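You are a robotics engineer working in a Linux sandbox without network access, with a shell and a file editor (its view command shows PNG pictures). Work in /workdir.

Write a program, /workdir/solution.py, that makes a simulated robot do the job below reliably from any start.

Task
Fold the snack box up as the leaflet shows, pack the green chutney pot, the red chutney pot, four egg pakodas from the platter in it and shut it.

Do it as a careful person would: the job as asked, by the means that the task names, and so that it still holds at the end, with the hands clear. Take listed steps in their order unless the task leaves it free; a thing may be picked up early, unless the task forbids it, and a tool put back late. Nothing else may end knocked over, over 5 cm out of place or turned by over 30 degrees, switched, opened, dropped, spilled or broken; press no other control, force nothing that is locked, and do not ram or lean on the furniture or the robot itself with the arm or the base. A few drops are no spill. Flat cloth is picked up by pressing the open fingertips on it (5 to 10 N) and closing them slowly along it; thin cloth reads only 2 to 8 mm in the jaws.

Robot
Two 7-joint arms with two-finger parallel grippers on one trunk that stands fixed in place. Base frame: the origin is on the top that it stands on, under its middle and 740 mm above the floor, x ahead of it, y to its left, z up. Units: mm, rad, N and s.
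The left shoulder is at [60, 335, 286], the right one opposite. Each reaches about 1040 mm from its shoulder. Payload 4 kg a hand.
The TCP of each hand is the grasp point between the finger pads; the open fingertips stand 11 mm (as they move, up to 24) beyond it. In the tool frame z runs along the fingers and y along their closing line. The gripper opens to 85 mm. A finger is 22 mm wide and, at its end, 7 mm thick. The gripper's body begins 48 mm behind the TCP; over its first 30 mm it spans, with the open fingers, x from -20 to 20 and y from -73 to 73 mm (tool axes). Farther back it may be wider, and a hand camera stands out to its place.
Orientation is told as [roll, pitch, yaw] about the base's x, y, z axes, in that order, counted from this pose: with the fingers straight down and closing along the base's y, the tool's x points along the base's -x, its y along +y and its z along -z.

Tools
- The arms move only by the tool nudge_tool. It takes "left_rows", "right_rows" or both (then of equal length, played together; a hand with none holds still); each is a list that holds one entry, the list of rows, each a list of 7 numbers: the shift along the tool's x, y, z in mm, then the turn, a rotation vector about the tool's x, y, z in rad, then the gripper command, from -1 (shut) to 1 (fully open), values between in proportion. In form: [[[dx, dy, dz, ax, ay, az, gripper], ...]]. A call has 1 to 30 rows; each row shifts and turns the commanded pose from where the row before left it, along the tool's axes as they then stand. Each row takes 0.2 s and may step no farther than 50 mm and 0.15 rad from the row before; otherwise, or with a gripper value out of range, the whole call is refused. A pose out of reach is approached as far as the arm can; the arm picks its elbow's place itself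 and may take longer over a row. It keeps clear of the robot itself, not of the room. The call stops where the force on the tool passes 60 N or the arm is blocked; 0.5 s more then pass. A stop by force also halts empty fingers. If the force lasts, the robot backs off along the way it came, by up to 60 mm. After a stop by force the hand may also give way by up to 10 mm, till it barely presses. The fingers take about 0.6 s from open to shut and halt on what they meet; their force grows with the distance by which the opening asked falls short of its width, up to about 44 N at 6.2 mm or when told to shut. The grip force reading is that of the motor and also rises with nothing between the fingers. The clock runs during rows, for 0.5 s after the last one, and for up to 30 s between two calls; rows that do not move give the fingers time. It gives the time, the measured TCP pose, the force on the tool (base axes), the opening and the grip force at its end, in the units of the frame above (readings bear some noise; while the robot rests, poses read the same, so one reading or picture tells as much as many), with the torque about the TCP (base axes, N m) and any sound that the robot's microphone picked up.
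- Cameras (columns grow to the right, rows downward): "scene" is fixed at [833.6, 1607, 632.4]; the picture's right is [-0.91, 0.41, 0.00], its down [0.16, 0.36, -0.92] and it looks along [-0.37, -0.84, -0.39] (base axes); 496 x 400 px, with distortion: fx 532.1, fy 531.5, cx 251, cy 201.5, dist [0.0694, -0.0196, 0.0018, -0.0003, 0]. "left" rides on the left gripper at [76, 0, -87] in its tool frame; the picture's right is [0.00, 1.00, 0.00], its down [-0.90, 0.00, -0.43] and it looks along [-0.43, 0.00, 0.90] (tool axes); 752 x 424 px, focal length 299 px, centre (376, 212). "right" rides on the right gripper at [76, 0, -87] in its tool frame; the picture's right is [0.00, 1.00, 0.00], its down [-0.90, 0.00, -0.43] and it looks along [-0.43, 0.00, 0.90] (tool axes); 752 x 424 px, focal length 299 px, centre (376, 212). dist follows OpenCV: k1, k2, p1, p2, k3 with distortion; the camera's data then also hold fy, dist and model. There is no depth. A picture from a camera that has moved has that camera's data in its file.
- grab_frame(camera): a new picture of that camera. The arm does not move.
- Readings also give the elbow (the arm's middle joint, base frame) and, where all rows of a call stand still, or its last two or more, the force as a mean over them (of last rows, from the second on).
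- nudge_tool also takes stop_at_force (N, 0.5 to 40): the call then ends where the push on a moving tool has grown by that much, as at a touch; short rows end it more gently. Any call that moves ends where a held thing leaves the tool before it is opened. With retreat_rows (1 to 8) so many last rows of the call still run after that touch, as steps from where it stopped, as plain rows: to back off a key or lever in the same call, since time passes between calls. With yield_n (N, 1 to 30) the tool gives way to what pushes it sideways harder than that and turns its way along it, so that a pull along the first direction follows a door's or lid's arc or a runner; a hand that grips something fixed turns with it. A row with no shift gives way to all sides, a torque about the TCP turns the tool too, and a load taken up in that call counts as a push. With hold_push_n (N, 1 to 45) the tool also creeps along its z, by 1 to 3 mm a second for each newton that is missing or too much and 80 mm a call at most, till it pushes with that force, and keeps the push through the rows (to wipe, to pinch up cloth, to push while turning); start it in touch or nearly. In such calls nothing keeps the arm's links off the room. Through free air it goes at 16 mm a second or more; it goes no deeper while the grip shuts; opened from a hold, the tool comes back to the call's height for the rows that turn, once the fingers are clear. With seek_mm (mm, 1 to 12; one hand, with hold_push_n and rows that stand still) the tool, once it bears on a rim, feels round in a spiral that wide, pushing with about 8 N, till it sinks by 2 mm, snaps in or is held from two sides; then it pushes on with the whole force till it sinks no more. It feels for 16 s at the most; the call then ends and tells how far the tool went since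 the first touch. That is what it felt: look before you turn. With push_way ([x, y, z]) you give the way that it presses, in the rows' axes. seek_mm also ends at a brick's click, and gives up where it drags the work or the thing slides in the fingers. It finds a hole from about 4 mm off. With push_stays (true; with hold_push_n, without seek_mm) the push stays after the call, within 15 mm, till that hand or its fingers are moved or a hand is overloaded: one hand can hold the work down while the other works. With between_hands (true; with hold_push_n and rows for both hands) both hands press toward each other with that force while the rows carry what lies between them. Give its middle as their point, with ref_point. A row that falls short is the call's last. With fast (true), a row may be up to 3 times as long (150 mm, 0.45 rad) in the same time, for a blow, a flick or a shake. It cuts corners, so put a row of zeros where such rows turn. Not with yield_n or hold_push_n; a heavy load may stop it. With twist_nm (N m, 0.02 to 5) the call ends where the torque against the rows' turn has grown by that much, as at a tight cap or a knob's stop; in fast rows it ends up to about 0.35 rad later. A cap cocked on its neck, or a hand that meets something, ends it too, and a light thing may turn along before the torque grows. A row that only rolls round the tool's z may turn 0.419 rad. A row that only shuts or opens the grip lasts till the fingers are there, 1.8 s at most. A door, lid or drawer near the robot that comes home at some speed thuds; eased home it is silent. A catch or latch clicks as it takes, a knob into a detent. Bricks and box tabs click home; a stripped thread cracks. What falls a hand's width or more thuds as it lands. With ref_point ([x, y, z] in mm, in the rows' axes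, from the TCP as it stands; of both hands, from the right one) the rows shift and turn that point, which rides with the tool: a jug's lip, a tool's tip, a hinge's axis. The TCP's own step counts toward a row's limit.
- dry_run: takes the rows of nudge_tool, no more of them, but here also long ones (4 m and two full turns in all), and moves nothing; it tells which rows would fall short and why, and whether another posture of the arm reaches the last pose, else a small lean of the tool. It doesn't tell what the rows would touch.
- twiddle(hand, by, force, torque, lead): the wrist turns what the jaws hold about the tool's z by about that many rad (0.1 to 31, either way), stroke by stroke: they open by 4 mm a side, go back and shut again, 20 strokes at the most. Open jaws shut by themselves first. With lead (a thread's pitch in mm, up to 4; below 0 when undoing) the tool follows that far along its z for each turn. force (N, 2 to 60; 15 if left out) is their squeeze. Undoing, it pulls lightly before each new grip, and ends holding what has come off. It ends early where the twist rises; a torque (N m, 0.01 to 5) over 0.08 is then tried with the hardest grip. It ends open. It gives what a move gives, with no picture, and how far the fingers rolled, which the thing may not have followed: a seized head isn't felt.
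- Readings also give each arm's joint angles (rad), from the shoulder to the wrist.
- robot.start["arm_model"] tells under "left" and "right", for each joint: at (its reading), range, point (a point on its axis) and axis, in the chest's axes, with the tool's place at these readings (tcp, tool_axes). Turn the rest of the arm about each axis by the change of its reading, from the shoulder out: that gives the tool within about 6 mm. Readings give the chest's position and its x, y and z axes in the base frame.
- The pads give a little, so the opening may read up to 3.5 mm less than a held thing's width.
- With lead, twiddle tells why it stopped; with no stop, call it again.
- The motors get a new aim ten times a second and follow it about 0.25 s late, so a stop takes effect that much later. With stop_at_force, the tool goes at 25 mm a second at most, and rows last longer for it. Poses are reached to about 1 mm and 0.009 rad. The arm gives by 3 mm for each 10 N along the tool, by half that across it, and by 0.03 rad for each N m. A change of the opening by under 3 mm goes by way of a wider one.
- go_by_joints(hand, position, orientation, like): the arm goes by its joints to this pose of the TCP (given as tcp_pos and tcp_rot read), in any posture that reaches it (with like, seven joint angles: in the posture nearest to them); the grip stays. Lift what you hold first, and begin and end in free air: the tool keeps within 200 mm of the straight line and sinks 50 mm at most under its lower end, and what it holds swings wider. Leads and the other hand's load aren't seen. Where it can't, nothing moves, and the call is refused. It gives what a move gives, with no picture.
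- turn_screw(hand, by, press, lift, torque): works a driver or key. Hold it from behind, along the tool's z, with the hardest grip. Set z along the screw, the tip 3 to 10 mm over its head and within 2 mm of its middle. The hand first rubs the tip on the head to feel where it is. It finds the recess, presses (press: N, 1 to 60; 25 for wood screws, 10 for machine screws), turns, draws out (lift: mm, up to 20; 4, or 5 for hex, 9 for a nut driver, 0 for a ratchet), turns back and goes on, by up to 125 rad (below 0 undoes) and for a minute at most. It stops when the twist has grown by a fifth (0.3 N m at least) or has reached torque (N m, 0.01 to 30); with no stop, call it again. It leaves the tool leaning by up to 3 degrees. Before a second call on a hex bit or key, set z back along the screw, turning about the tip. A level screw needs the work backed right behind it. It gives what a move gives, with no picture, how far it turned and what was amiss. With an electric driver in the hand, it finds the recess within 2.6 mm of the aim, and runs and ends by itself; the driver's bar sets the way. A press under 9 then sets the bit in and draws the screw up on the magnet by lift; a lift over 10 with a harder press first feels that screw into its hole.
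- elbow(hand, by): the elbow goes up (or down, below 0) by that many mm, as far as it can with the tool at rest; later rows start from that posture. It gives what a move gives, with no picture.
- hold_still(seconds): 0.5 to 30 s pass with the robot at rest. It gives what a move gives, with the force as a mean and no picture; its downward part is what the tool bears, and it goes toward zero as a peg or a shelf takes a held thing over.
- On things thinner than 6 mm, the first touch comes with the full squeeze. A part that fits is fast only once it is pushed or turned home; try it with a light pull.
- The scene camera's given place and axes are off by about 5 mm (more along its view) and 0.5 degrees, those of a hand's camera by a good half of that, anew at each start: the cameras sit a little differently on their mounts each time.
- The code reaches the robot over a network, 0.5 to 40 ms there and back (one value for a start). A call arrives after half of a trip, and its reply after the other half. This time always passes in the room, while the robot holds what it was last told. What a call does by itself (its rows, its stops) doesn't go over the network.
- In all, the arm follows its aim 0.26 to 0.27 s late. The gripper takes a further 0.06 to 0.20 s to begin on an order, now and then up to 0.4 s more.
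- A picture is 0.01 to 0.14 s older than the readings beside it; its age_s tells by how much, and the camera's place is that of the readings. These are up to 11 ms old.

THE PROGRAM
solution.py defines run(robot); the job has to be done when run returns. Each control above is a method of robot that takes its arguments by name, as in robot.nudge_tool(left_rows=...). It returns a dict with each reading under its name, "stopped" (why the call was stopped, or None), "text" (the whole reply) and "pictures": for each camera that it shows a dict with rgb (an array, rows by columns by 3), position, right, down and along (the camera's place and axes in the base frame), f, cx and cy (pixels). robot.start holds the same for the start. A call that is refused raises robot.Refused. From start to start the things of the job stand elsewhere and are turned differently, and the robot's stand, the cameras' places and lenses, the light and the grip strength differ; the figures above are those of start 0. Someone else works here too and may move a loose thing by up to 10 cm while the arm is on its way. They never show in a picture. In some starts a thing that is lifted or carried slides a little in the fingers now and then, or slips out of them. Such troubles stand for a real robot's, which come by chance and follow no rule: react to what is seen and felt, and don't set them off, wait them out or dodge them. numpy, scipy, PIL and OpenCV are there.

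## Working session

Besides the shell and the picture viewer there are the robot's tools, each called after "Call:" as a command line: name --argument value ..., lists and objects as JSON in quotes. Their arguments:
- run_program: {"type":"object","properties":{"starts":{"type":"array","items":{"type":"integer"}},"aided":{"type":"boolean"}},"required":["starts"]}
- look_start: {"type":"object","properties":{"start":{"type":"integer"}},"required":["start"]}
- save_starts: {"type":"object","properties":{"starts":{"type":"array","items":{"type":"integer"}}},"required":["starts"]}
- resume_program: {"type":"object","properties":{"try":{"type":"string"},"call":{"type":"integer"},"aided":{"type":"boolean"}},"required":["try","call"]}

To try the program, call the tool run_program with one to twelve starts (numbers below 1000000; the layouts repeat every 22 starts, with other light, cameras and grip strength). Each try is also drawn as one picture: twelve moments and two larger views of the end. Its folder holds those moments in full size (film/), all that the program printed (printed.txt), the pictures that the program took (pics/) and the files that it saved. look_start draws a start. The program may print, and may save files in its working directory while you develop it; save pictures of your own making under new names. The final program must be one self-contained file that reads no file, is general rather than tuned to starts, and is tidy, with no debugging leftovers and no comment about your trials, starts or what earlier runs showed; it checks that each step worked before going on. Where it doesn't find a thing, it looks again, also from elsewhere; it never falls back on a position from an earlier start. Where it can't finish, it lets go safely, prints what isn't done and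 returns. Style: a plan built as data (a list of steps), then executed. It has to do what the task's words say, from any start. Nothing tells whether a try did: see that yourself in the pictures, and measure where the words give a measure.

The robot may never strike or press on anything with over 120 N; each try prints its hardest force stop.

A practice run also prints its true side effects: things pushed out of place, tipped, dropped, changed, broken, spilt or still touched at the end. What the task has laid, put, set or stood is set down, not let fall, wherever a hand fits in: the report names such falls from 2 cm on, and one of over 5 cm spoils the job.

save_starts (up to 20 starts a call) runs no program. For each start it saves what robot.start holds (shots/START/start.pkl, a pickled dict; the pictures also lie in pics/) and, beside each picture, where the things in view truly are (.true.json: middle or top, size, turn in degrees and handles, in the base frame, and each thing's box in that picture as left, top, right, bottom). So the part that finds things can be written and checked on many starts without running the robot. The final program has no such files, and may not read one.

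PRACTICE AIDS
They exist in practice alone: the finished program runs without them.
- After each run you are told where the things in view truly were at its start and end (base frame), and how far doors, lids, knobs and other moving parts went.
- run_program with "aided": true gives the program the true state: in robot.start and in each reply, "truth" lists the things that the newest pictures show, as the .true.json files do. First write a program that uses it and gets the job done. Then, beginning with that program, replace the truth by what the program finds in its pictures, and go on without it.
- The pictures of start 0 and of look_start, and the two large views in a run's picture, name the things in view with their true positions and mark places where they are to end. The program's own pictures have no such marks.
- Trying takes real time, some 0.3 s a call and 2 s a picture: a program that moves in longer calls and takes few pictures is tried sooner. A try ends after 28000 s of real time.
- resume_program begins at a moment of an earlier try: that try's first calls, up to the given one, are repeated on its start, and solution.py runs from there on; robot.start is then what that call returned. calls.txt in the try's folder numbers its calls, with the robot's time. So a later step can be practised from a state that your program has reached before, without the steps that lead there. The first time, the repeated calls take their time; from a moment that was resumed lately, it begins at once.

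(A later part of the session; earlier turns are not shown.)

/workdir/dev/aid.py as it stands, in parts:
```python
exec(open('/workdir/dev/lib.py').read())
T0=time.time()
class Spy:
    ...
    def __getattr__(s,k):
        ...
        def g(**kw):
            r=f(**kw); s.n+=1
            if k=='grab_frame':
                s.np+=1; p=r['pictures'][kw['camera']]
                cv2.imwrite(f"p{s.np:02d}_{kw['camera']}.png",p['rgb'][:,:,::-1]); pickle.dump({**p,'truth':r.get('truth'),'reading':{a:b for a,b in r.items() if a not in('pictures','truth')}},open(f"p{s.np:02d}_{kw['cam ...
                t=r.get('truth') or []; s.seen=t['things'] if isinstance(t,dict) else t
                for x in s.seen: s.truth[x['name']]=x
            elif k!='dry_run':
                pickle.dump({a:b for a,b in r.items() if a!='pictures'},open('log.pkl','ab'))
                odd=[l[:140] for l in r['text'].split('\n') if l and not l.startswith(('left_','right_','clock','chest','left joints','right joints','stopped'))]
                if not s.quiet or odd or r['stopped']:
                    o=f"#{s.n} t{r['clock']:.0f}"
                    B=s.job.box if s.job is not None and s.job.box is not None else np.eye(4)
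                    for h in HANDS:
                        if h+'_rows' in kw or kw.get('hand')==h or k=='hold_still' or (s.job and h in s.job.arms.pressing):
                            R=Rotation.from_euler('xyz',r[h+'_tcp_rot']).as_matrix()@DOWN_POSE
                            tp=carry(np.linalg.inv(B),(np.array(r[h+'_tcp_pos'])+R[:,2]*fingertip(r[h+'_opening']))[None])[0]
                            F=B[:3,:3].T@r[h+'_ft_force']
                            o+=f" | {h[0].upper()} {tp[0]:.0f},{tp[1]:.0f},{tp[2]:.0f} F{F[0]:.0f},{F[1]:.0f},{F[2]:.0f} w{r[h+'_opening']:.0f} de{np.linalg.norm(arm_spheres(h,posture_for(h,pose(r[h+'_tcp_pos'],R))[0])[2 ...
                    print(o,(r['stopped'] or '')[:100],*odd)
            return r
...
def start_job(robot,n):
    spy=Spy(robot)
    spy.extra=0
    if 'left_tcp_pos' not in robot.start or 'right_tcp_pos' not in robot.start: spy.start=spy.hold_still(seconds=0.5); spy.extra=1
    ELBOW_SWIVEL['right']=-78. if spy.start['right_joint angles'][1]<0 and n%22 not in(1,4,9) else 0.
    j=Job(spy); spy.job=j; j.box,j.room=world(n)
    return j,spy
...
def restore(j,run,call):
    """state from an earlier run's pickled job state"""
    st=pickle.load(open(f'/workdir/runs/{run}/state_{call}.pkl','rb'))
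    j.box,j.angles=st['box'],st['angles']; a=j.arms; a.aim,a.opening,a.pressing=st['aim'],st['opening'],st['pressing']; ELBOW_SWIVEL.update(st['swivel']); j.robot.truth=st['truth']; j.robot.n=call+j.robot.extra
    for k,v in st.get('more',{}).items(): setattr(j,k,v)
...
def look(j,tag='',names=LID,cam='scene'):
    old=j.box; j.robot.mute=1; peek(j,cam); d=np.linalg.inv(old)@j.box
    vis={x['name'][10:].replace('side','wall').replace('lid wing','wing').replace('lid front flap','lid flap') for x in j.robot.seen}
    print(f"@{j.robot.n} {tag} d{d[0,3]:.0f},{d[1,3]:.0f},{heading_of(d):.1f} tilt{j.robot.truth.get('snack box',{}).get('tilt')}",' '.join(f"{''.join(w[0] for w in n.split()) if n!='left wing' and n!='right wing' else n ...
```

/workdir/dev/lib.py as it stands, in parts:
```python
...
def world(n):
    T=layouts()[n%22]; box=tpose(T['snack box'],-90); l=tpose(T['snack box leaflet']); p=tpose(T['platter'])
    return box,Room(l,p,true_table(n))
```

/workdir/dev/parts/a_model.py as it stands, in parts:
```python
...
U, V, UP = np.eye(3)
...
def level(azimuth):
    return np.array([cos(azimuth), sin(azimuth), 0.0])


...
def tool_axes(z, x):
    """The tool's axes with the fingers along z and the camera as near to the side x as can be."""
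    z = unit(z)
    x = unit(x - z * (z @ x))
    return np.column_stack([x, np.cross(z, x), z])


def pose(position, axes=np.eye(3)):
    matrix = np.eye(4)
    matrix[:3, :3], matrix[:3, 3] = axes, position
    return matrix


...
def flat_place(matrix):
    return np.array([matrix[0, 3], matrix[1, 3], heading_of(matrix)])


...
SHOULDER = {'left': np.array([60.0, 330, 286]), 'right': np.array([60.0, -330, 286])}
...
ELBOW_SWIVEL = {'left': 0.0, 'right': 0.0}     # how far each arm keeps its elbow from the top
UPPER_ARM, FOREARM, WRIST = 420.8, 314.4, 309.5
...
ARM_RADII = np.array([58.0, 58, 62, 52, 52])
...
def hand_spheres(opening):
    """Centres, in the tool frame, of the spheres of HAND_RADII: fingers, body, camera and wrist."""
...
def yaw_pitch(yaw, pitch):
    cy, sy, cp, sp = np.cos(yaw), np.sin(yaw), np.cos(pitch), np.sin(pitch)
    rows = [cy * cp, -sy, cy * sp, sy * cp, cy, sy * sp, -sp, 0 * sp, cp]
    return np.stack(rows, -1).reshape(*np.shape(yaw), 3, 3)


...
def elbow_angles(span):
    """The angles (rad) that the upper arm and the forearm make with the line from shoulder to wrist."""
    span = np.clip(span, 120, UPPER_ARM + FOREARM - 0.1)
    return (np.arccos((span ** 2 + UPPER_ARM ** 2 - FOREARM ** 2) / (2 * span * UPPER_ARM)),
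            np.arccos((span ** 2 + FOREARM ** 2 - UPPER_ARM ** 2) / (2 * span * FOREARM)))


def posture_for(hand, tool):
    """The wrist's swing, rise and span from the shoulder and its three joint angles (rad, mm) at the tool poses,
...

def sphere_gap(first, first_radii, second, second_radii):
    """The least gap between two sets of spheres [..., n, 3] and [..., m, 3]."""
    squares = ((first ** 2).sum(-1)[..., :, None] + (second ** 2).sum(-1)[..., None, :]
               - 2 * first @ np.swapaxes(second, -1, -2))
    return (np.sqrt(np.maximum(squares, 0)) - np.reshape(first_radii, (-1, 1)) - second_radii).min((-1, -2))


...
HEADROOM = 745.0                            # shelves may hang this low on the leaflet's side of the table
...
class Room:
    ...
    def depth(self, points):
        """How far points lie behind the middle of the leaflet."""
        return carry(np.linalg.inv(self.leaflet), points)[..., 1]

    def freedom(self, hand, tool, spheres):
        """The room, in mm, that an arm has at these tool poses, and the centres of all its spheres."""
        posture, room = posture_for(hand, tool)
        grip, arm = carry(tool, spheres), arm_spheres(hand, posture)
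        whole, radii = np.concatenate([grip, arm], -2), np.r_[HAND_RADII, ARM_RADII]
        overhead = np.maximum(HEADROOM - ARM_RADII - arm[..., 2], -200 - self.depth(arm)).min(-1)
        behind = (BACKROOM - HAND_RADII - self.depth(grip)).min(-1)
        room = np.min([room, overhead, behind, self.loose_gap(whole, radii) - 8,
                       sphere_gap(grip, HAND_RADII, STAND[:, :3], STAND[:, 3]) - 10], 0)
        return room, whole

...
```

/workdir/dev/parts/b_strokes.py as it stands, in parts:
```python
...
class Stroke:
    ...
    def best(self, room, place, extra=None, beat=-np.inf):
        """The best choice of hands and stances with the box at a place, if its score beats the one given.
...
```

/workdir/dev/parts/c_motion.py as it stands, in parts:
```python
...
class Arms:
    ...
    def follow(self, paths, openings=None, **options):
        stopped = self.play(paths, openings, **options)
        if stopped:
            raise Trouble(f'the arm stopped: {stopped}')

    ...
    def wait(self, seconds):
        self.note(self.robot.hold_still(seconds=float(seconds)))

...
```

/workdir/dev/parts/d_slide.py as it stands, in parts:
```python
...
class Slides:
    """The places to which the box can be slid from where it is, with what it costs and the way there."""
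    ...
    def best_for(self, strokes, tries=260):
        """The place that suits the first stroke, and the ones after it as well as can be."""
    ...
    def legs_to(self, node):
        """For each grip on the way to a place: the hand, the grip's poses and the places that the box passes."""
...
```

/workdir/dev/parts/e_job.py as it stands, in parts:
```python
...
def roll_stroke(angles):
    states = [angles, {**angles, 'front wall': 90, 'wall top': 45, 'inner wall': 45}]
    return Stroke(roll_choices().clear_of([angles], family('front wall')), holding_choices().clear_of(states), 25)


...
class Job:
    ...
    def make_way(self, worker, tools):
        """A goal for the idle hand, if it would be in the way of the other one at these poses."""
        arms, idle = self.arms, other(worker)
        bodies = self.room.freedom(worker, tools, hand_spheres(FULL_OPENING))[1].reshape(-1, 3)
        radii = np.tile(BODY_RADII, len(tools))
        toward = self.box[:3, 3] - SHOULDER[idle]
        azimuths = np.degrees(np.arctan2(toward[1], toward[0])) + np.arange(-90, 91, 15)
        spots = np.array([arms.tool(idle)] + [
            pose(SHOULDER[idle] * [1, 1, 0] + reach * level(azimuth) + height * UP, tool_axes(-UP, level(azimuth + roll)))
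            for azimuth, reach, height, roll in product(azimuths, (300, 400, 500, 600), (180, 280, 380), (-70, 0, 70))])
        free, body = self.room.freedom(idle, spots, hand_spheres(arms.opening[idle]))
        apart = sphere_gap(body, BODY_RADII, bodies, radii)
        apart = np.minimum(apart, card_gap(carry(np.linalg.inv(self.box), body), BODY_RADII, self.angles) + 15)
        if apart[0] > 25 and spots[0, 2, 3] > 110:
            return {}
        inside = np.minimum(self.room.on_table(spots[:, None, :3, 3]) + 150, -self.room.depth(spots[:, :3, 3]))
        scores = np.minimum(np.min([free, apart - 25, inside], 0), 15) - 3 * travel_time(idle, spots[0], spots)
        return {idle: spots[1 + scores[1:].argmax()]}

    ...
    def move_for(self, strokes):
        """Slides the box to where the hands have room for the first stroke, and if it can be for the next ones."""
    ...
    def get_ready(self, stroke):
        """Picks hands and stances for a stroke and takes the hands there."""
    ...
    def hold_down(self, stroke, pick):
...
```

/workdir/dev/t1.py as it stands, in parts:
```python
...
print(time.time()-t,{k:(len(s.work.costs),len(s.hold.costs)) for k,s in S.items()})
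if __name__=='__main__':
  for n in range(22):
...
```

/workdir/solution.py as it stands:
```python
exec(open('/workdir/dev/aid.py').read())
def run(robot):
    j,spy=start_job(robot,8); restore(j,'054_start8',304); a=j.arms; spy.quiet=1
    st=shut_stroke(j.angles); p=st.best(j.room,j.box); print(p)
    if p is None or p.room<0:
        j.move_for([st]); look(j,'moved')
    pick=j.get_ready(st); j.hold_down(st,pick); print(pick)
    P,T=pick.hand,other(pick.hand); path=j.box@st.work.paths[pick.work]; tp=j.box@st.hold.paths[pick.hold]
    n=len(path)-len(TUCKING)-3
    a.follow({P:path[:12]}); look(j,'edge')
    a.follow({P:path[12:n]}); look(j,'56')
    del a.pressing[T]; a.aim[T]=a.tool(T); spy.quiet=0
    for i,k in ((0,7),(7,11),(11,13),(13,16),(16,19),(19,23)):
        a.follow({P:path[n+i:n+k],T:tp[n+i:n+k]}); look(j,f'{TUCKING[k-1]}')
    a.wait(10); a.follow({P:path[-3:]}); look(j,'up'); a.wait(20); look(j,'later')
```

View /workdir/runs/055_start8/film.png

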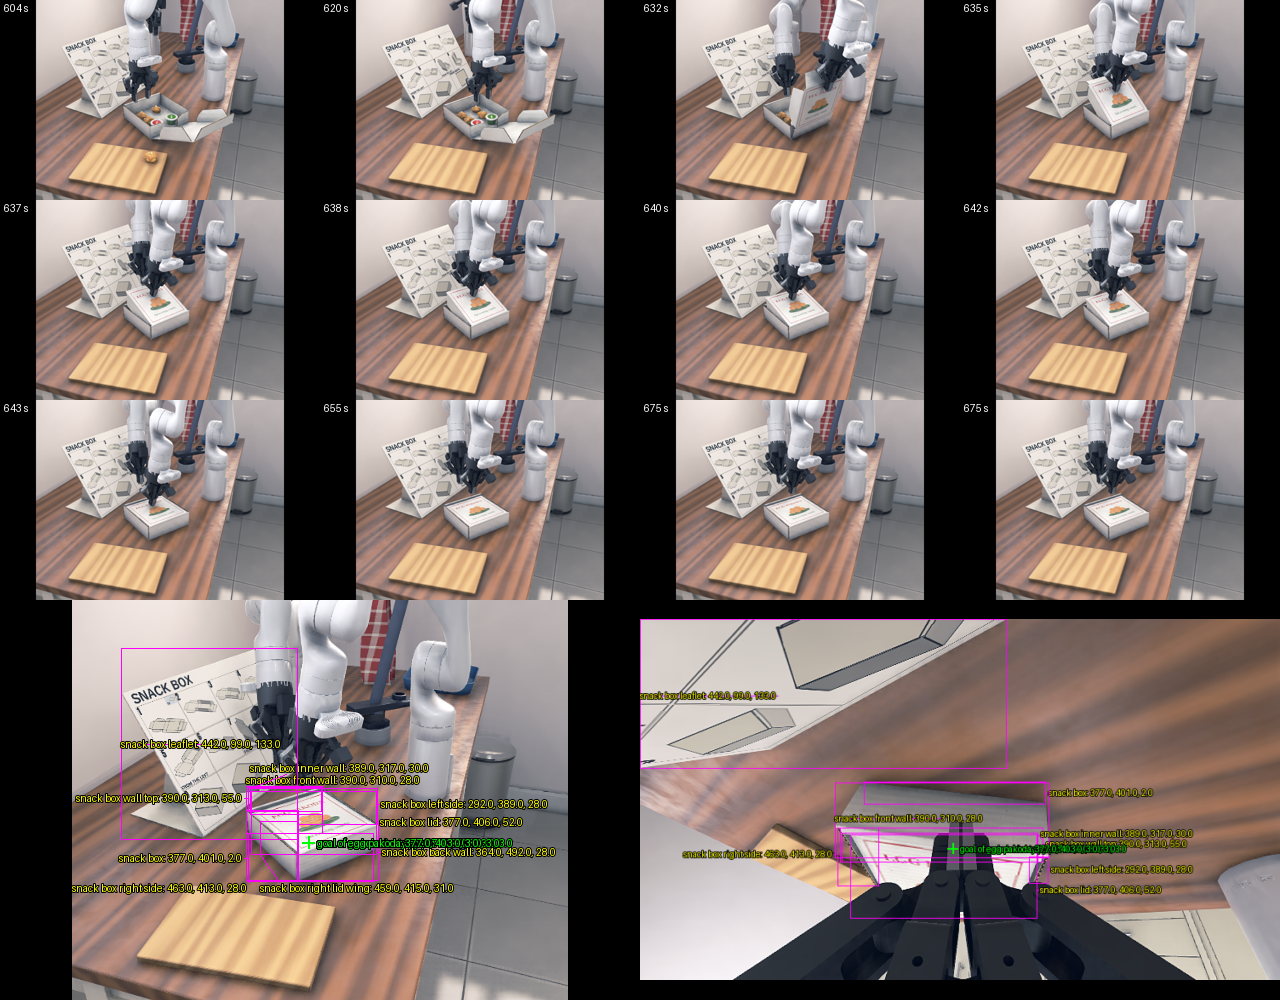

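```bash
cd /workdir; cat > dev/swivel.py <<'E'
exec(open('/workdir/dev/lib.py').read())
def logs(run):
    out=[]
    with open(f'/workdir/runs/{run}/log.pkl','rb') as f:
        while 1:
            try: out.append(pickle.load(f))
            except EOFError: return out
def swivel(r,h):
    R=Rotation.from_euler('xyz',r[h+'_tcp_rot']).as_matrix()@DOWN_POSE
    p=posture_for(h,pose(r[h+'_tcp_pos'],R))[0]
    e=yaw_pitch(p[0],np.pi/2-p[1]).T@(np.array(r[h+'_elbow'])-SHOULDER[h])
    return np.degrees(np.arctan2(-e[1],-e[0])),p
if __name__=='__main__':
  for run in sys.argv[2:]:
    last=None
    for r in logs(run):
        s=[swivel(r,h)[0] for h in HANDS]
        if last is None or np.abs(np.subtract(s,last)).max()>float(sys.argv[1]):
            print(run[:3],round(r['clock']),'L%.0f R%.0f'%tuple(s),'Rq',np.round(r['right_joint angles'],1),'elb',np.round(r['right_elbow']),'tcp',np.round(r['right_tcp_pos']),'span',round(swivel(r,'right')[1][2])); last=s
E
python dev/swivel.py 7 025_start8 027_start8 036_start8 039_start8 040_start8 046_start8 051_start8 053_start8 054_start8 055_start8 2>&1 | cut -c1-170
```

```text
025 23 L1 R-88 Rq [-1.5 -1.4 -1.5  1.1 -1.4  1.5 -1.7] elb [ 11.  81. 360.] tcp [344. 255.  96.] span 615
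025 74 L10 R-79 Rq [-1.7 -1.3 -1.7  0.7 -1.6  1.6 -1.9] elb [ 83.  80. 372.] tcp [278. 371.  94.] span 685
027 145 L10 R-79 Rq [-1.6 -1.4 -1.7  0.8 -1.6  1.5 -1.9] elb [ 74.  85. 356.] tcp [278. 365.  59.] span 678
027 148 L-10 R-83 Rq [-1.5 -1.3 -1.6  1.  -1.5  1.5 -2.4] elb [  4.  78. 372.] tcp [254. 359.  95.] span 644
027 159 L20 R-81 Rq [-1.4 -1.4 -1.7  1.  -1.6  1.4 -2.3] elb [ -3.  82. 336.] tcp [252. 360.  25.] span 635
027 172 L11 R-82 Rq [-1.4 -1.4 -1.7  1.1 -1.6  1.4 -2.3] elb [ -9.  83. 335.] tcp [252. 360.  25.] span 633
027 181 L-22 R-82 Rq [-1.4 -1.4 -1.7  1.1 -1.6  1.4 -2.3] elb [ -9.  83. 335.] tcp [252. 360.  25.] span 633
027 194 L-13 R-82 Rq [-1.4 -1.4 -1.7  1.1 -1.6  1.4 -2.3] elb [ -9.  83. 335.] tcp [252. 360.  25.] span 633
027 196 L-4 R-82 Rq [-1.4 -1.4 -1.7  1.1 -1.6  1.4 -2.3] elb [ -9.  83. 335.] tcp [252. 360.  25.] span 633
027 228 L20 R-76 Rq [-1.5 -1.3 -1.7  1.  -1.5  1.5 -1.8] elb [ 34.  75. 394.] tcp [262. 327.  94.] span 636
027 235 L12 R-75 Rq [-1.5 -1.4 -1.8  1.1 -1.6  1.4 -1.7] elb [ 33.  84. 356.] tcp [264. 327.  25.] span 628
036 196 L-8 R-82 Rq [-1.4 -1.4 -1.7  1.1 -1.6  1.4 -2.3] elb [ -9.  83. 334.] tcp [252. 360.  25.] span 633
036 211 L5 R-81 Rq [-1.4 -1.4 -1.7  1.1 -1.6  1.3 -2.3] elb [ -8.  82. 337.] tcp [251. 359.  24.] span 630
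039 274 L15 R-66 Rq [-1.8 -1.3 -1.9  1.  -1.8  1.4 -1.4] elb [152.  66. 391.] tcp [379. 344.  83.] span 639
040 283 L16 R-68 Rq [-1.9 -1.3 -1.9  0.9 -1.7  1.5 -1.6] elb [158.  64. 394.] tcp [380. 341.  97.] span 654
040 292 L-15 R-77 Rq [-1.7 -1.2 -1.6  1.1 -1.2  1.7 -0.6] elb [ 90.  58. 448.] tcp [374. 181. 180.] span 633
040 301 L-6 R-77 Rq [-1.7 -1.2 -1.6  1.  -1.2  1.7 -0.6] elb [ 88.  57. 446.] tcp [374. 181. 180.] span 634
046 308 L-8 R-81 Rq [-1.5 -1.3 -1.6  0.9 -1.5  1.4 -2.5] elb [ 35.  80. 375.] tcp [291. 363.  94.] span 659
046 336 L-3 R-48 Rq [-1.4 -1.  -2.1  1.7 -1.7  1.1  0.3] elb [-14.  22. 506.] tcp [190. 286.  96.] span 489
046 362 L-0 R-61 Rq [-1.7 -1.2 -2.   1.  -1.   1.5  1.3] elb [101.  62. 436.] tcp [363. 233.  95.] span 651
046 384 L18 R-64 Rq [-1.4 -1.  -1.7  1.5 -1.   1.5  0.8] elb [-12.  16. 513.] tcp [285. 117. 181.] span 541
046 394 L9 R-64 Rq [-1.4 -1.  -1.7  1.5 -1.   1.5  0.8] elb [-12.  16. 515.] tcp [285. 117. 181.] span 541
046 400 L-6 R-64 Rq [-1.4 -1.  -1.7  1.5 -1.   1.5  0.8] elb [-13.  16. 513.] tcp [285. 117. 181.] span 541
046 414 L8 R-74 Rq [-1.9 -1.4 -1.8  0.4 -1.5  1.5 -2.2] elb [185.  63. 370.] tcp [383. 370.  94.] span 716
046 425 L-12 R-77 Rq [-1.9 -1.4 -1.8  0.5 -1.5  1.4 -2.1] elb [164.  77. 332.] tcp [381. 373.  25.] span 706
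046 441 L-40 R-76 Rq [-1.9 -1.4 -1.8  0.5 -1.5  1.4 -2.1] elb [166.  75. 331.] tcp [381. 373.  25.] span 706
046 448 L-5 R-76 Rq [-1.9 -1.4 -1.8  0.5 -1.5  1.4 -2.1] elb [166.  75. 331.] tcp [381. 373.  25.] span 706
046 462 L-13 R-76 Rq [-1.9 -1.4 -1.8  0.5 -1.5  1.4 -2.1] elb [166.  75. 331.] tcp [381. 373.  25.] span 706
046 466 L-3 R-78 Rq [-1.8 -1.4 -1.7  0.6 -1.4  1.4 -2.7] elb [135.  74. 371.] tcp [380. 373.  95.] span 702
051 508 L1 R-79 Rq [-1.7 -1.4 -1.7  0.7 -1.5  1.3 -2.6] elb [116.  85. 332.] tcp [381. 372.  25.] span 688
051 518 L-7 R-72 Rq [-1.7 -1.3 -1.8  1.  -1.4  1.5 -1.9] elb [ 99.  72. 406.] tcp [363. 295.  99.] span 643
053 517 L-13 R-38 Rq [-1.7 -0.8 -2.4  0.8 -0.6  1.7 -0.9] elb [ 95. -20. 567.] tcp [296. 221. 280.] span 672
053 527 L-5 R-38 Rq [-1.7 -0.8 -2.4  0.8 -0.6  1.7 -0.9] elb [ 95. -20. 567.] tcp [296. 221. 280.] span 672
054 606 L-7 R-32 Rq [-1.5 -0.6 -2.3  1.3 -0.4  1.4 -0.8] elb [ 38. -90. 633.] tcp [258. 128. 279.] span 584
054 625 L-6 R-9 Rq [-2.1 -0.9 -3.   1.2 -0.6  0.8  1.2] elb [218. -39. 547.] tcp [366. 287.  98.] span 601
054 637 L-9 R-25 Rq [-1.9 -0.9 -2.6  1.3 -0.9  1.   1.4] elb [166. -19. 556.] tcp [369. 266. 132.] span 594
055 625 L-2 R-39 Rq [-1.7 -1.  -2.3  1.4 -1.2  0.8 -1.6] elb [ 79.  16. 525.] tcp [361. 285. 100.] span 555
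```

```bash
cd /workdir; ls -ld --time-style=+%H:%M runs/05*; ls runs/036_start8 runs/038_start8 runs/039_start8| tr '\n' ' '; cat runs/036_start8/solution.py; cut -c1-220 runs/036_start8/printed.txt | head -30; echo; cat runs/039_start8/solution.py;  cut -c1-200 runs/039_start8/printed.txt | tail -22
```

```text
drwxr-xr-x 4 agent agent 4096 01:16 runs/050_start8
drwxr-xr-x 4 agent agent 4096 01:20 runs/051_start8
drwxr-xr-x 4 agent agent 4096 01:23 runs/052_start8
drwxr-xr-x 4 agent agent 4096 01:29 runs/053_start8
drwxr-xr-x 4 agent agent 4096 01:36 runs/054_start8
drwxr-xr-x 4 agent agent 4096 01:40 runs/055_start8
runs/036_start8: calls.txt film film.png log.pkl p01_scene.pkl p01_scene.png p02_scene.pkl p02_scene.png p03_scene.pkl p03_scene.png p04_scene.pkl p04_scene.png p05_scene.pkl p05_scene.png p06_scene.pkl p06_scene.png p07_scene.pkl p07_scene.png p08_scene.pkl p08_scene.png p09_scene.pkl p09_scene.png p10_scene.pkl p10_scene.png pics printed.txt solution.py state_71.pkl state_73.pkl state_75.pkl state_77.pkl state_79.pkl state_83.pkl state_85.pkl state_87.pkl state_89.pkl state_92.pkl  runs/038_start8: calls.txt film film.png log.pkl p01_scene.pkl p01_scene.png p02_scene.pkl p02_scene.png p03_scene.pkl p03_scene.png p04_scene.pkl p04_scene.png pics printed.txt solution.py state_83.pkl state_85.pkl state_87.pkl state_90.pkl  runs/039_start8: calls.txt film film.png log.pkl p01_scene.pkl p01_scene.png p02_scene.pkl p02_scene.png p03_scene.pkl p03_scene.png p04_scene.pkl p04_scene.png p05_scene.pkl p05_scene.png p06_scene.pkl p06_scene.png p07_scene.pkl p07_scene.png pics printed.txt solution.py state_132.pkl state_134.pkl state_136.pkl state_138.pkl state_140.pkl state_142.pkl state_145.pkl exec(open('/workdir/dev/aid.py').read())
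def run(robot):
    j,spy=start_job(robot,8); restore(j,'027_start8',67); a=j.arms; spy.mute=1; spy.quiet=1
    pk=peek
    def peek2(j,cam,tag=''):
        pk(j,cam); print(spy.n,tag,end=''); brief(j)
    globals()['peek']=peek2
    stepwise(j,front_stroke(j.angles),[20,24,30,34])
    stepwise(j,roll_stroke(j.angles),[5,9,13])
    h='left'; a.follow({h:[a.aim[h]]*3},{h:30}); a.wait(1); peek2(j,'scene','opened')
71 upto 20    fw=0.1 wt=1.2 iw=5.5 lw=89.1 rw=89.0 lfe=76.8 rfe=80.8
73 upto 24    fw=7.7 wt=33.7 iw=30.7 lw=89.1 rw=89.0 lfe=76.8 rfe=80.8
75 upto 30    fw=79.0 wt=40.7 iw=27.4 lw=83.6 rw=89.0 lfe=87.8 rfe=88.2
77 upto 34    fw=79.0 wt=73.0 iw=34.4 lw=87.2 rw=89.0 lfe=88.4 rfe=88.4
79 upto 39    fw=39.2 wt=35.1 iw=14.3 lw=87.3 rw=87.3 lfe=83.0 rfe=88.4
83 upto 5    fw=85.3 wt=51.4 iw=18.4 lw=85.5 rw=87.3 lfe=89.0 rfe=89.1
85 upto 9    fw=90.5 wt=84.5 iw=28.3 lw=88.7 rw=87.3 lfe=94.1 rfe=92.4
87 upto 13    fw=90.5 wt=98.0 iw=53.4 lw=90.3 rw=87.3 lfe=90.8 rfe=90.6
89 upto 18    fw=88.9 wt=95.1 iw=65.5 lw=90.3 rw=87.3 lfe=89.6 rfe=89.6
92 opened    fw=87.9 wt=86.7 iw=59.9 lw=90.3 rw=87.3 lfe=89.5 rfe=89.5

exec(open('/workdir/dev/aid.py').read())
def run(robot):
    j,spy=start_job(robot,8); restore(j,'033_start8',130); a=j.arms; spy.mute=1; spy.quiet=0
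    f,p='left','right'
    def look(): peek(j,'scene'); print(spy.n,'grip',a.reading['left_finger_force'],a.width(f),end=''); brief(j)
    a.follow({f:[a.aim[f]]*4},{f:8.8}); look()
    a.aim[p]=shifted(a.tool(p),-8*UP)
    a.aim[p]=a.tool(p); a.follow({p:[shifted(a.tool(p),-3*UP)]}); look()
    a.follow({p:[shifted(a.aim[p],-2.5*UP)]}); look()
    a.follow({f:[a.aim[f]]*4},{f:12}); look()
    a.follow({f:[a.aim[f]]*4},{f:7.5}); look()
    a.follow({f:[a.aim[f]]*4},{f:30}); look()
    j.let_go(); look()
#131 t274 | L 87,0,25 F2,-2,0 w10 de81 | R 87,-65,64 F-4,6,30 w0 de38 
132 grip 3.1 9.9    fw=89.9 wt=69.9 iw=109.2 lw=91.6 rw=91.6 lfe=89.6 rfe=89.6
#133 t275 | R 87,-65,64 F-5,5,34 w0 de39 
134 grip 3.0 10.5    fw=89.9 wt=70.2 iw=108.9 lw=91.6 rw=91.6 lfe=89.6 rfe=89.6
#135 t275 | R 88,-66,64 F-5,4,36 w0 de38 
136 grip 4.0 10.5    fw=89.8 wt=70.6 iw=108.5 lw=91.6 rw=91.6 lfe=89.6 rfe=89.6
#137 t277 | L 88,1,25 F1,1,0 w12 de79 | R 89,-66,64 F-3,4,36 w0 de37 
138 grip 1.3 12.0    fw=89.7 wt=71.5 iw=107.3 lw=91.6 rw=91.6 lfe=89.6 rfe=89.6
#139 t278 | L 89,0,25 F2,-0,-0 w10 de79 | R 87,-66,63 F-7,4,35 w0 de37  heard: click, click
140 grip 10.5 10.0    fw=89.7 wt=80.9 iw=99.5 lw=91.4 rw=91.4 lfe=89.6 rfe=89.6
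#141 t280 | L 88,0,26 F-0,-0,0 w30 de79 | R 89,-66,62 F-2,5,35 w0 de39 
142 grip 0.0 30.0    fw=89.6 wt=84.5 iw=96.0 lw=91.4 rw=91.4 lfe=89.6 rfe=89.6
#143 t281 | R 86,-72,63 F1,2,9 w0 de33 
#144 t282 | R 85,-69,77 F-1,-1,0 w0 de32 
145 grip 0.0 30.0    fw=89.5 wt=83.1 iw=96.1 lw=91.4 rw=91.4 lfe=89.6 rfe=89.6
```

```bash
cd /workdir; cat > solution.py <<'E'
exec(open('/workdir/dev/aid.py').read())
FRONT=('front wall','wall top','inner wall','left wall','right wall','left front ear','right front ear')
def run(robot):
    j,spy=start_job(robot,8); restore(j,'036_start8',79); a=j.arms; spy.quiet=1
    st=roll_stroke(j.angles); p=st.best(j.room,j.box); print(p)
    if p is None or p.room<8:
        j.move_for([st]); look(j,'moved',FRONT)
    pick=j.get_ready(st); j.hold_down(st,pick); print(pick); spy.quiet=0
    h=pick.hand; path=j.box@st.work.paths[pick.work]; op=st.work.openings
    for i,k in ((0,5),(5,9),(9,14),(14,17),(17,20)):
        a.follow({h:path[i:k]},{h:op[i:k]}); look(j,f'{k}',FRONT)
    a.follow({h:[a.aim[h]]*3},{h:30}); a.wait(1); look(j,'opened',FRONT)
E
```

```text
(no output)
```

Call:
resume_program --try "036_start8" --call 79 --aided true

```text
start 8: the program crashed; ended at 219 s after 3 calls; force stops 0; side effects: none; picture: runs/056_start8/film.png
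truly, at the start (base frame, mm): snack box middle [266.0, 394.0, 2.0], turned 112.0 degrees; green chutney pot middle [663.0, 569.0, 26.0], turned -129.0 degrees; snack box inside top [264.0, 394.0, 3.0], turned 112.0 degrees; red chutney pot middle [614.0, 508.0, 26.0], turned -129.0 degrees; egg pakoda middle [490.0, 610.0, 25.0], turned 121.0 degrees; egg pakoda middle [598.0, 622.0, 25.0], turned -169.0 degrees; egg pakoda middle [540.0, 670.0, 25.0], turned 51.0 degrees; egg pakoda middle [549.0, 562.0, 25.0], turned -99.0 degrees; snack box right front ear middle [334.0, 542.0, 2.0], turned to -0.0 degrees (shut 90.0, open 0.0); platter middle [578.0, 588.0, 6.0], turned -129.0 degrees; snack box inner wall middle [431.0, 459.0, 2.0], turned to -0.0 degrees (shut 90.0, open 0.0); snack box wall top middle [403.0, 449.0, 2.0], turned to -0.0 degrees (shut 90.0, open 0.0); snack box front wall middle [376.0, 438.0, 2.0], turned to -0.0 degrees (shut 90.0, open 0.0); snack box right side middle [224.0, 499.0, 2.0], turned to 0.0 degrees (shut 90.0, open 0.0); snack box left front ear middle [416.0, 332.0, 2.0], turned to -0.0 degrees (shut 90.0, open 0.0); snack box leaflet middle [442.0, 99.0, 133.0], turned -145.0 degrees
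truly, at the end (base frame, mm): snack box middle [266.0, 391.0, 2.0], turned 113.0 degrees; green chutney pot middle [663.0, 569.0, 26.0], turned -129.0 degrees; snack box inside top [264.0, 391.0, 3.0], turned 113.0 degrees; red chutney pot middle [614.0, 508.0, 26.0], turned -129.0 degrees; egg pakoda middle [490.0, 610.0, 25.0], turned 121.0 degrees; egg pakoda middle [598.0, 622.0, 25.0], turned -169.0 degrees; egg pakoda middle [540.0, 670.0, 25.0], turned 51.0 degrees; egg pakoda middle [549.0, 562.0, 25.0], turned -99.0 degrees; snack box inner wall middle [391.0, 444.0, 67.0], turned to 14.3 degrees (shut 90.0, open 0.0); snack box right front ear middle [327.0, 481.0, 29.0], turned to 84.3 degrees (shut 90.0, open 0.0); snack box wall top middle [389.0, 443.0, 38.0], turned to 35.0 degrees (shut 90.0, open 0.0); snack box front wall middle [369.0, 435.0, 18.0], turned to 38.2 degrees (shut 90.0, open 0.0); snack box right side middle [232.0, 472.0, 28.0], turned to 87.3 degrees (shut 90.0, open 0.0); snack box left front ear middle [373.0, 373.0, 29.0], turned to 82.8 degrees (shut 90.0, open 0.0); platter middle [578.0, 588.0, 6.0], turned -129.0 degrees; snack box left lid wing middle [89.0, 206.0, 2.0], turned to 0.0 degrees (shut 90.0, open 0.0)
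truly, parts that move: snack box right front ear turns from 90 (shut) to 0 (open) degrees: -0 at the start, -78.9 to 142.6 on the way, 84.3 at the end; snack box inner wall turns from 90 (shut) to 0 (open) degrees: -0 at the start, -0 to 34.4 on the way, 14.3 at the end; snack box wall top turns from 90 (shut) to 0 (open) degrees: -0 at the start, -0 to 73 on the way, 35 at the end; snack box front wall turns from 90 (shut) to 0 (open) degrees: -0 at the start, -0 to 79 on the way, 38.2 at the end; snack box right side turns from 90 (shut) to 0 (open) degrees: 0 at the start, 0 to 161.6 on the way, 87.3 at the end; snack box left front ear turns from 90 (shut) to 0 (open) degrees: -0 at the start, -76.2 to 137.6 on the way, 82.8 at the end; snack box left side turns from 90 (shut) to 0 (open) degrees: -0 at the start, -0 to 160.2 on the way, 87.3 at the end; snack box left back ear turns from 90 (shut) to 0 (open) degrees: 0 at the start, -76.1 to 0 on the way, -43.3 at the end
Pick(score=np.float64(-55.39445726154581), room=np.float64(-12.648614315386453), hand='left', work=np.int64(6), hold=np.int64(58))
#80 t212 | R -25,-25,7 F-0,-0,1 w50 de10 stopped in row 3 (right hand): the held thing left the tool; the commanded pose is now the measured 
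#82 t219 | L 181,135,213 F0,1,1 w32 de18 | R -316,-274,245 F-1,-0,-0 w50 de350 stopped in row 10 (right hand): the arm was blocked (upper arm on something outside); the commanded  the right upper arm leant on something, up to 54 N hardest press of base, trunk or arm so far: 49 N stops so far: 1
Traceback (most recent call last):
  File "solution.py", line 7, in run
    j.move_for([st]); look(j,'moved',FRONT)
    ~~~~~~~~~~^^^^^^
  File "/tmp/built_1000.py", line 1097, in move_for
    self.slide(*leg)
    ~~~~~~~~~~^^^^^^
  File "/tmp/built_1000.py", line 1081, in slide
    self.travel(goals, {hand: PINCH_OPENING})
    ~~~~~~~~~~~^^^^^^^^^^^^^^^^^^^^^^^^^^^^^^
  File "/tmp/built_1000.py", line 1032, in travel
    arms.follow(route, openings, stride=75, swing=0.3, fast=True)
    ~~~~~~~~~~~^^^^^^^^^^^^^^^^^^^^^^^^^^^^^^^^^^^^^^^^^^^^^^^^^^
  File "/tmp/built_1000.py", line 744, in follow
    raise Trouble(f'the arm stopped: {stopped}')
<run_path>.Trouble: the arm stopped: stopped in row 10 (right hand): the arm was blocked (upper arm on something outside); the commanded pose is now the measured one
```

```bash
cd /workdir; python dev/swivel.py 0 056_start8 | cut -c1-200; tail -4 runs/056_start8/calls.txt; python - <<'E'
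import pickle
s=pickle.load(open('/workdir/shots/8/start.pkl','rb'))
for h in('left','right'):
    m=s['arm_model'][h]; print(h,[(j['range']) for j in m['joints']] if isinstance(m,dict) and 'joints' in m else m)
E
```

```text
056 212 L-6 R-81 Rq [-1.4 -1.4 -1.7  1.  -1.6  1.4 -2.4] elb [ -3.  83. 338.] tcp [251. 358.  27.] span 640
056 214 L-6 R-81 Rq [-1.5 -1.3 -1.6  1.  -1.5  1.5 -2.4] elb [  0.  76. 381.] tcp [252. 359. 102.] span 648
056 219 L-4 R-6 Rq [-1.1 -0.1 -2.5  2.   0.   1.  -2.3] elb [  31. -318.  709.] tcp [ 80.  16. 265.] span 411
79 208.7 s grab_frame
80 212.5 s nudge_tool
81 213.5 s nudge_tool
82 219.2 s nudge_tool
left {'at': [-0.38659, 0.44925, 0.38415, 1.51337, -0.17471, 1.213, -2.34398], 'range': [[-3.05433, 3.05433], [-2.19911, 2.19911], [-3.05433, 3.05433], [0.03491, 2.53073], [-3.05433, 3.05433], [-2.04204, 2.04204], [-3.05433, 3.05433]], 'point': [[60.0, 330.0, -128.3], [58.0, 335.0, 0.0], [140.2, 375.3, 189.5], [229.0, 405.1, 378.0], [369.6, 540.2, 304.0], [439.0, 611.1, 266.9], [439.2, 610.9, 99.5]], 'axis': [[0.0, 0.0, -1.0], [-0.377, 0.9262, 0.0], [0.4022, 0.1637, 0.9008], [-0.6623, 0.7314, 0.1628], [0.6542, 0.6704, -0.3501], [-0.7157, 0.6985, 0.0], [0.0, 0.0, -1.0]], 'slides': [False, False, False, False, False, False, False], 'tcp': [439.2, 610.9, -42.6], 'tool_axes': [[-1.0, 0.0, 0.0], [0.0, 1.0, 0.0], [0.0, 0.0, -1.0]]}
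right {'at': [-1.80868, -0.58434, -1.42436, 1.95966, -0.5983, 1.32558, -2.56476], 'range': [[-3.05433, 3.05433], [-2.19911, 2.19911], [-3.05433, 3.05433], [0.03491, 2.53073], [-3.05433, 3.05433], [-2.04204, 2.04204], [-3.05433, 3.05433]], 'point': [[60.0, -330.0, -128.3], [54.8, -328.7, 0.0], [75.9, -214.4, 175.5], [105.4, -96.8, 347.5], [277.2, -202.0, 293.6], [363.5, -257.8, 268.0], [363.8, -257.6, 100.6]], 'axis': [[0.0, 0.0, 1.0], [0.9718, -0.2356, 0.0], [-0.13, -0.5361, -0.8341], [0.3361, 0.7676, -0.5458], [-0.8139, 0.5283, 0.2418], [0.5447, 0.8386, 0.0009], [-0.0014, -0.0002, 1.0]], 'slides': [False, False, False, False, False, False, False], 'tcp': [364.0, -257.6, -41.5], 'tool_axes': [[-1.0, -0.0008, -0.0014], [-0.0008, 1.0, 0.0002], [0.0014, 0.0002, -1.0]]}
```

View /workdir/runs/056_start8/film/11_219s.png

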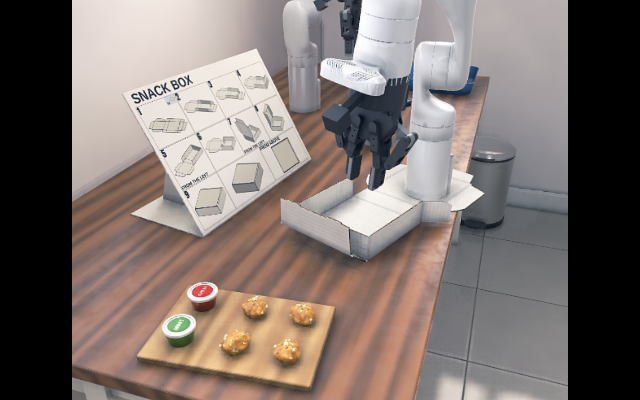

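```bash
cd /workdir; python - <<'E'
p='dev/parts/a_model.py'; s=open(p).read()
s=s.replace("""        overhead = np.maximum(HEADROOM - ARM_RADII - arm[..., 2], -200 - self.depth(arm)).min(-1)
""","""        tops = np.stack([highest_elbow(hand, posture), grip[..., -1, :]], -2)
        overhead = np.maximum(HEADROOM - ARM_RADII.max() - tops[..., 2], -200 - self.depth(tops)).min(-1)
""")
s=s.replace('''def sphere_gap(''','''def highest_elbow(hand, posture):
    slope = posture[..., 1] + elbow_angles(posture[..., 2])[0]
    return SHOULDER[hand] + UPPER_ARM * yaw_pitch(posture[..., 0], -slope)[..., 0]


def sphere_gap(''')
open(p,'w').write(s)
E
cat > /tmp/t.py <<'E'
exec(open('/workdir/dev/aid.py').read())
st=pickle.load(open('/workdir/runs/036_start8/state_79.pkl','rb')); ELBOW_SWIVEL.update(st['swivel'])
class A: pass
j=Job.__new__(Job); j.box,j.room=world(8); j.box=st['box']; j.angles=st['angles']
a=A(); a.tool=lambda h:st['aim'][h]; a.opening=st['opening']; j.arms=a
s=roll_stroke(j.angles); t=time.time()
sl=Slides(j.room,j.box,j.angles,26); node=sl.best_for([s]); print(flat_place(j.box),sl.coords[node],time.time()-t,s.best(j.room,sl.places[node]))
for hand,grip,places in sl.legs_to(node):
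    g=j.make_way(hand,places[::3]@grip[1]); print(hand,len(places),g)
    for h in g: print(highest_elbow(h,posture_for(h,g[h])[0]))
for n in range(22):
    b,room=world(n); T=pose(SHOULDER['right']*[1,1,0]+500*level(75)+330*UP,tool_axes(-UP,level(75))); print(n,round(room.freedom('right',T,hand_spheres(85))[0]),end='; ')
E
python /tmp/t.py
```

```text
[265.4 395.2  23. ] [245.4 335.2 -67. ] 2.887922763824463 Pick(score=np.float64(17.8), room=np.float64(22.0), hand='right', work=np.int64(0), hold=np.int64(23))
left 35 {'right': array([[  0.8,   0.6,  -0. , -87.1],
       [  0.6,  -0.8,  -0. , 251.7],
       [  0. ,   0. ,  -1. , 280. ],
       [  0. ,   0. ,   0. ,   1. ]])}
[-10.  -53.1 595. ]
0 13; 1 13; 2 13; 3 13; 4 13; 5 13; 6 13; 7 13; 8 13; 9 13; 10 13; 11 13; 12 13; 13 13; 14 13; 15 13; 16 13; 17 13; 18 13; 19 13; 20 13; 21 13; 
```

```bash
cd /workdir; python - <<'E'
p='dev/parts/e_job.py'; s=open(p).read()
s=s.replace("np.degrees(np.arctan2(toward[1], toward[0])) + np.arange(-90, 91, 15)","np.degrees(np.arctan2(toward[1], toward[0])) + np.sign(SHOULDER[idle][1]) * np.arange(-10, 101, 10)")
s=s.replace("(300, 400, 500, 600), (180, 280, 380), (-70, 0, 70))","range(300, 630, 80), (180, 260, 340), (-70, 0, 70))")
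open(p,'w').write(s)
E
python /tmp/t.py | head -7
```

```text
[265.4 395.2  23. ] [245.4 335.2 -67. ] 2.857128381729126 Pick(score=np.float64(17.8), room=np.float64(22.0), hand='right', work=np.int64(0), hold=np.int64(23))
left 35 {'right': array([[  1. ,  -0.3,  -0. , 422.8],
       [ -0.3,  -1. ,  -0. , 172.8],
       [  0. ,   0. ,  -1. , 260. ],
       [  0. ,   0. ,   0. ,   1. ]])}
[238.8 -82.1 575.2]
0 13; 1 13; 2 13; 3 13; 4 13; 5 13; 6 13; 7 13; 8 13; 9 13; 10 13; 11 13; 12 13; 13 13; 14 13; 15 13; 16 13; 17 13; 18 13; 19 13; 20 13; 21 13; 
```

Call:
resume_program --try "036_start8" --call 79 --aided true

```text
start 8: the program ran to its end; ended at 249 s after 26 calls; force stops 0; side effects: wj box is still touched; wj box inner is still touched; picture: runs/057_start8/film.png
truly, at the start (base frame, mm): snack box middle [266.0, 394.0, 2.0], turned 112.0 degrees; green chutney pot middle [663.0, 569.0, 26.0], turned -129.0 degrees; snack box inside top [264.0, 394.0, 3.0], turned 112.0 degrees; red chutney pot middle [614.0, 508.0, 26.0], turned -129.0 degrees; egg pakoda middle [490.0, 610.0, 25.0], turned 121.0 degrees; egg pakoda middle [598.0, 622.0, 25.0], turned -169.0 degrees; egg pakoda middle [540.0, 670.0, 25.0], turned 51.0 degrees; egg pakoda middle [549.0, 562.0, 25.0], turned -99.0 degrees; snack box right front ear middle [334.0, 542.0, 2.0], turned to -0.0 degrees (shut 90.0, open 0.0); platter middle [578.0, 588.0, 6.0], turned -129.0 degrees; snack box inner wall middle [431.0, 459.0, 2.0], turned to -0.0 degrees (shut 90.0, open 0.0); snack box wall top middle [403.0, 449.0, 2.0], turned to -0.0 degrees (shut 90.0, open 0.0); snack box front wall middle [376.0, 438.0, 2.0], turned to -0.0 degrees (shut 90.0, open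 0.0); snack box right side middle [224.0, 499.0, 2.0], turned to 0.0 degrees (shut 90.0, open 0.0); snack box left front ear middle [416.0, 332.0, 2.0], turned to -0.0 degrees (shut 90.0, open 0.0); snack box leaflet middle [442.0, 99.0, 133.0], turned -145.0 degrees
truly, at the end (base frame, mm): snack box middle [235.0, 352.0, 1.0], turned 22.0 degrees; green chutney pot middle [663.0, 569.0, 26.0], turned -129.0 degrees; snack box inside top [235.0, 353.0, 3.0], turned 22.0 degrees; red chutney pot middle [614.0, 508.0, 26.0], turned -129.0 degrees; egg pakoda middle [490.0, 610.0, 25.0], turned 121.0 degrees; egg pakoda middle [598.0, 622.0, 25.0], turned -169.0 degrees; egg pakoda middle [540.0, 670.0, 25.0], turned 51.0 degrees; egg pakoda middle [549.0, 562.0, 25.0], turned -99.0 degrees; snack box inner wall middle [275.0, 256.0, 48.0], turned to 14.6 degrees (shut 90.0, open 0.0); snack box wall top middle [285.0, 231.0, 37.0], turned to 104.7 degrees (shut 90.0, open 0.0); snack box front wall middle [278.0, 248.0, 18.0], turned to 38.5 degrees (shut 90.0, open 0.0); snack box right front ear middle [321.0, 292.0, 27.0], turned to 90.2 degrees (shut 90.0, open 0.0); snack box back wall middle [190.0, 461.0, 2.0], turned to 0.4 degrees (shut 90.0, open 0.0); snack box left front ear middle [217.0, 249.0, 27.0], turned to 90.2 degrees (shut 90.0, open 0.0); snack box right side middle [315.0, 385.0, 28.0], turned to 91.2 degrees (shut 90.0, open 0.0); snack box left side middle [156.0, 319.0, 28.0], turned to 91.1 degrees (shut 90.0, open 0.0)
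truly, parts that move: snack box right front ear turns from 90 (shut) to 0 (open) degrees: -0 at the start, -0 to 102.6 on the way, 90.2 at the end; snack box inner wall turns from 90 (shut) to 0 (open) degrees: -0 at the start, -0 to 31.2 on the way, 14.6 at the end; snack box wall top turns from 90 (shut) to 0 (open) degrees: -0 at the start, -0 to 115.7 on the way, 104.7 at the end; snack box front wall turns from 90 (shut) to 0 (open) degrees: -0 at the start, -0 to 67.2 on the way, 38.5 at the end; snack box right side turns from 90 (shut) to 0 (open) degrees: 0 at the start, 0 to 91.2 on the way, 91.2 at the end; snack box left front ear turns from 90 (shut) to 0 (open) degrees: -0 at the start, -0 to 102.5 on the way, 90.2 at the end; snack box left side turns from 90 (shut) to 0 (open) degrees: 87.3 at the start, 85.5 to 91.2 on the way, 91.1 at the end; snack box back wall turns from 90 (shut) to 0 (open) degrees: 0.2 at the start, -0 to 0.9 on the way, 0.4 at the end
Pick(score=np.float64(-55.39445726154581), room=np.float64(-12.648614315386453), hand='left', work=np.int64(6), hold=np.int64(58))
#80 t213 | R -25,-25,9 F0,-0,2 w50 de10 stopped in row 3 (right hand): the held thing left the tool; the commanded pose is now the measured 
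@88 moved d-0,0,0.0 tilt0 fw=37 wt=35 iw=14 rw=90 lfe=83 rfe=86
Pick(score=np.float64(14.271943680845158), room=np.float64(22.0), hand='right', work=np.int64(0), hold=np.int64(23))
#92 t237 | L -55,-0,8 F3,0,24 w51 de13 | R 94,1,71 F-0,1,3 w42 de143 
@93 5 d-14,-5,-1.4 tilt0 fw=55 wt=71 iw=27 lw=86 rw=89 lfe=84 rfe=87
#94 t239 | L -42,3,8 F4,-0,24 w51 de15 | R 86,8,52 F1,-4,23 w47 de111 
@95 9 d0,0,0.0 tilt0 fw=67 wt=82 iw=31 lw=90 rw=90 lfe=89 rfe=88
#96 t241 | L -42,3,8 F2,1,25 w51 de15 | R 102,9,40 F17,-9,34 w51 de76 
@97 14 d0,-0,-0.0 tilt0 fw=49 wt=106 iw=7 lw=91 rw=91 lfe=88 rfe=88
#98 t242 | L -45,5,7 F-4,0,26 w51 de9 | R 120,11,33 F2,0,3 w22 de87 stopped in row 3 (right hand): the held thing left the tool; the commanded pose is now the measured 
#99 t244 | L -46,5,8 F-5,1,28 w52 de12 | R 118,12,34 F25,-5,22 w22 de82 
@100 17 d-5,1,0.9 tilt0 fw=34 wt=115 iw=6 lw=91 rw=91 lfe=101 rfe=101
#101 t245 | L -41,5,7 F-6,-0,29 w52 de13 | R 122,9,34 F22,-4,22 w22 de86 
@102 20 d0,0,-0.0 tilt0 fw=34 wt=116 iw=5 lw=91 rw=91 lfe=102 rfe=103
#103 t248 | L -41,5,7 F-5,0,29 w52 de13 | R 124,9,37 F3,0,4 w32 de84 
#104 t249 | L -41,5,7 F-5,0,30 w52 de13 | R 124,9,37 F3,0,4 w32 de84 
@105 opened d-0,-0,-0.0 tilt0 fw=38 wt=105 iw=15 lw=91 rw=91 lfe=90 rfe=90
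```

```bash
cd /workdir; cat > solution.py <<'E'
exec(open('/workdir/dev/aid.py').read())
FRONT=('front wall','wall top','inner wall','left wall','right wall','left front ear','right front ear')
def run(robot):
    j,spy=start_job(robot,8); restore(j,'057_start8',93); box=j.box; restore(j,'057_start8',88); j.box=box; a=j.arms; spy.quiet=1
    st=roll_stroke(j.angles)
    pick=j.get_ready(st); j.hold_down(st,pick); print(pick); spy.quiet=0; look(j,'ready',FRONT)
    h=pick.hand; path=j.box@st.work.paths[pick.work]; op=st.work.openings
    for i,k in ((0,3),(3,5),(5,9),(9,14),(14,17),(17,20)):
        a.follow({h:path[i:k]},{h:op[i:k]}); look(j,f'{k}',FRONT)
    a.follow({h:[a.aim[h]]*3},{h:30}); a.wait(1); look(j,'opened',FRONT)
E
```

```text
(no output)
```

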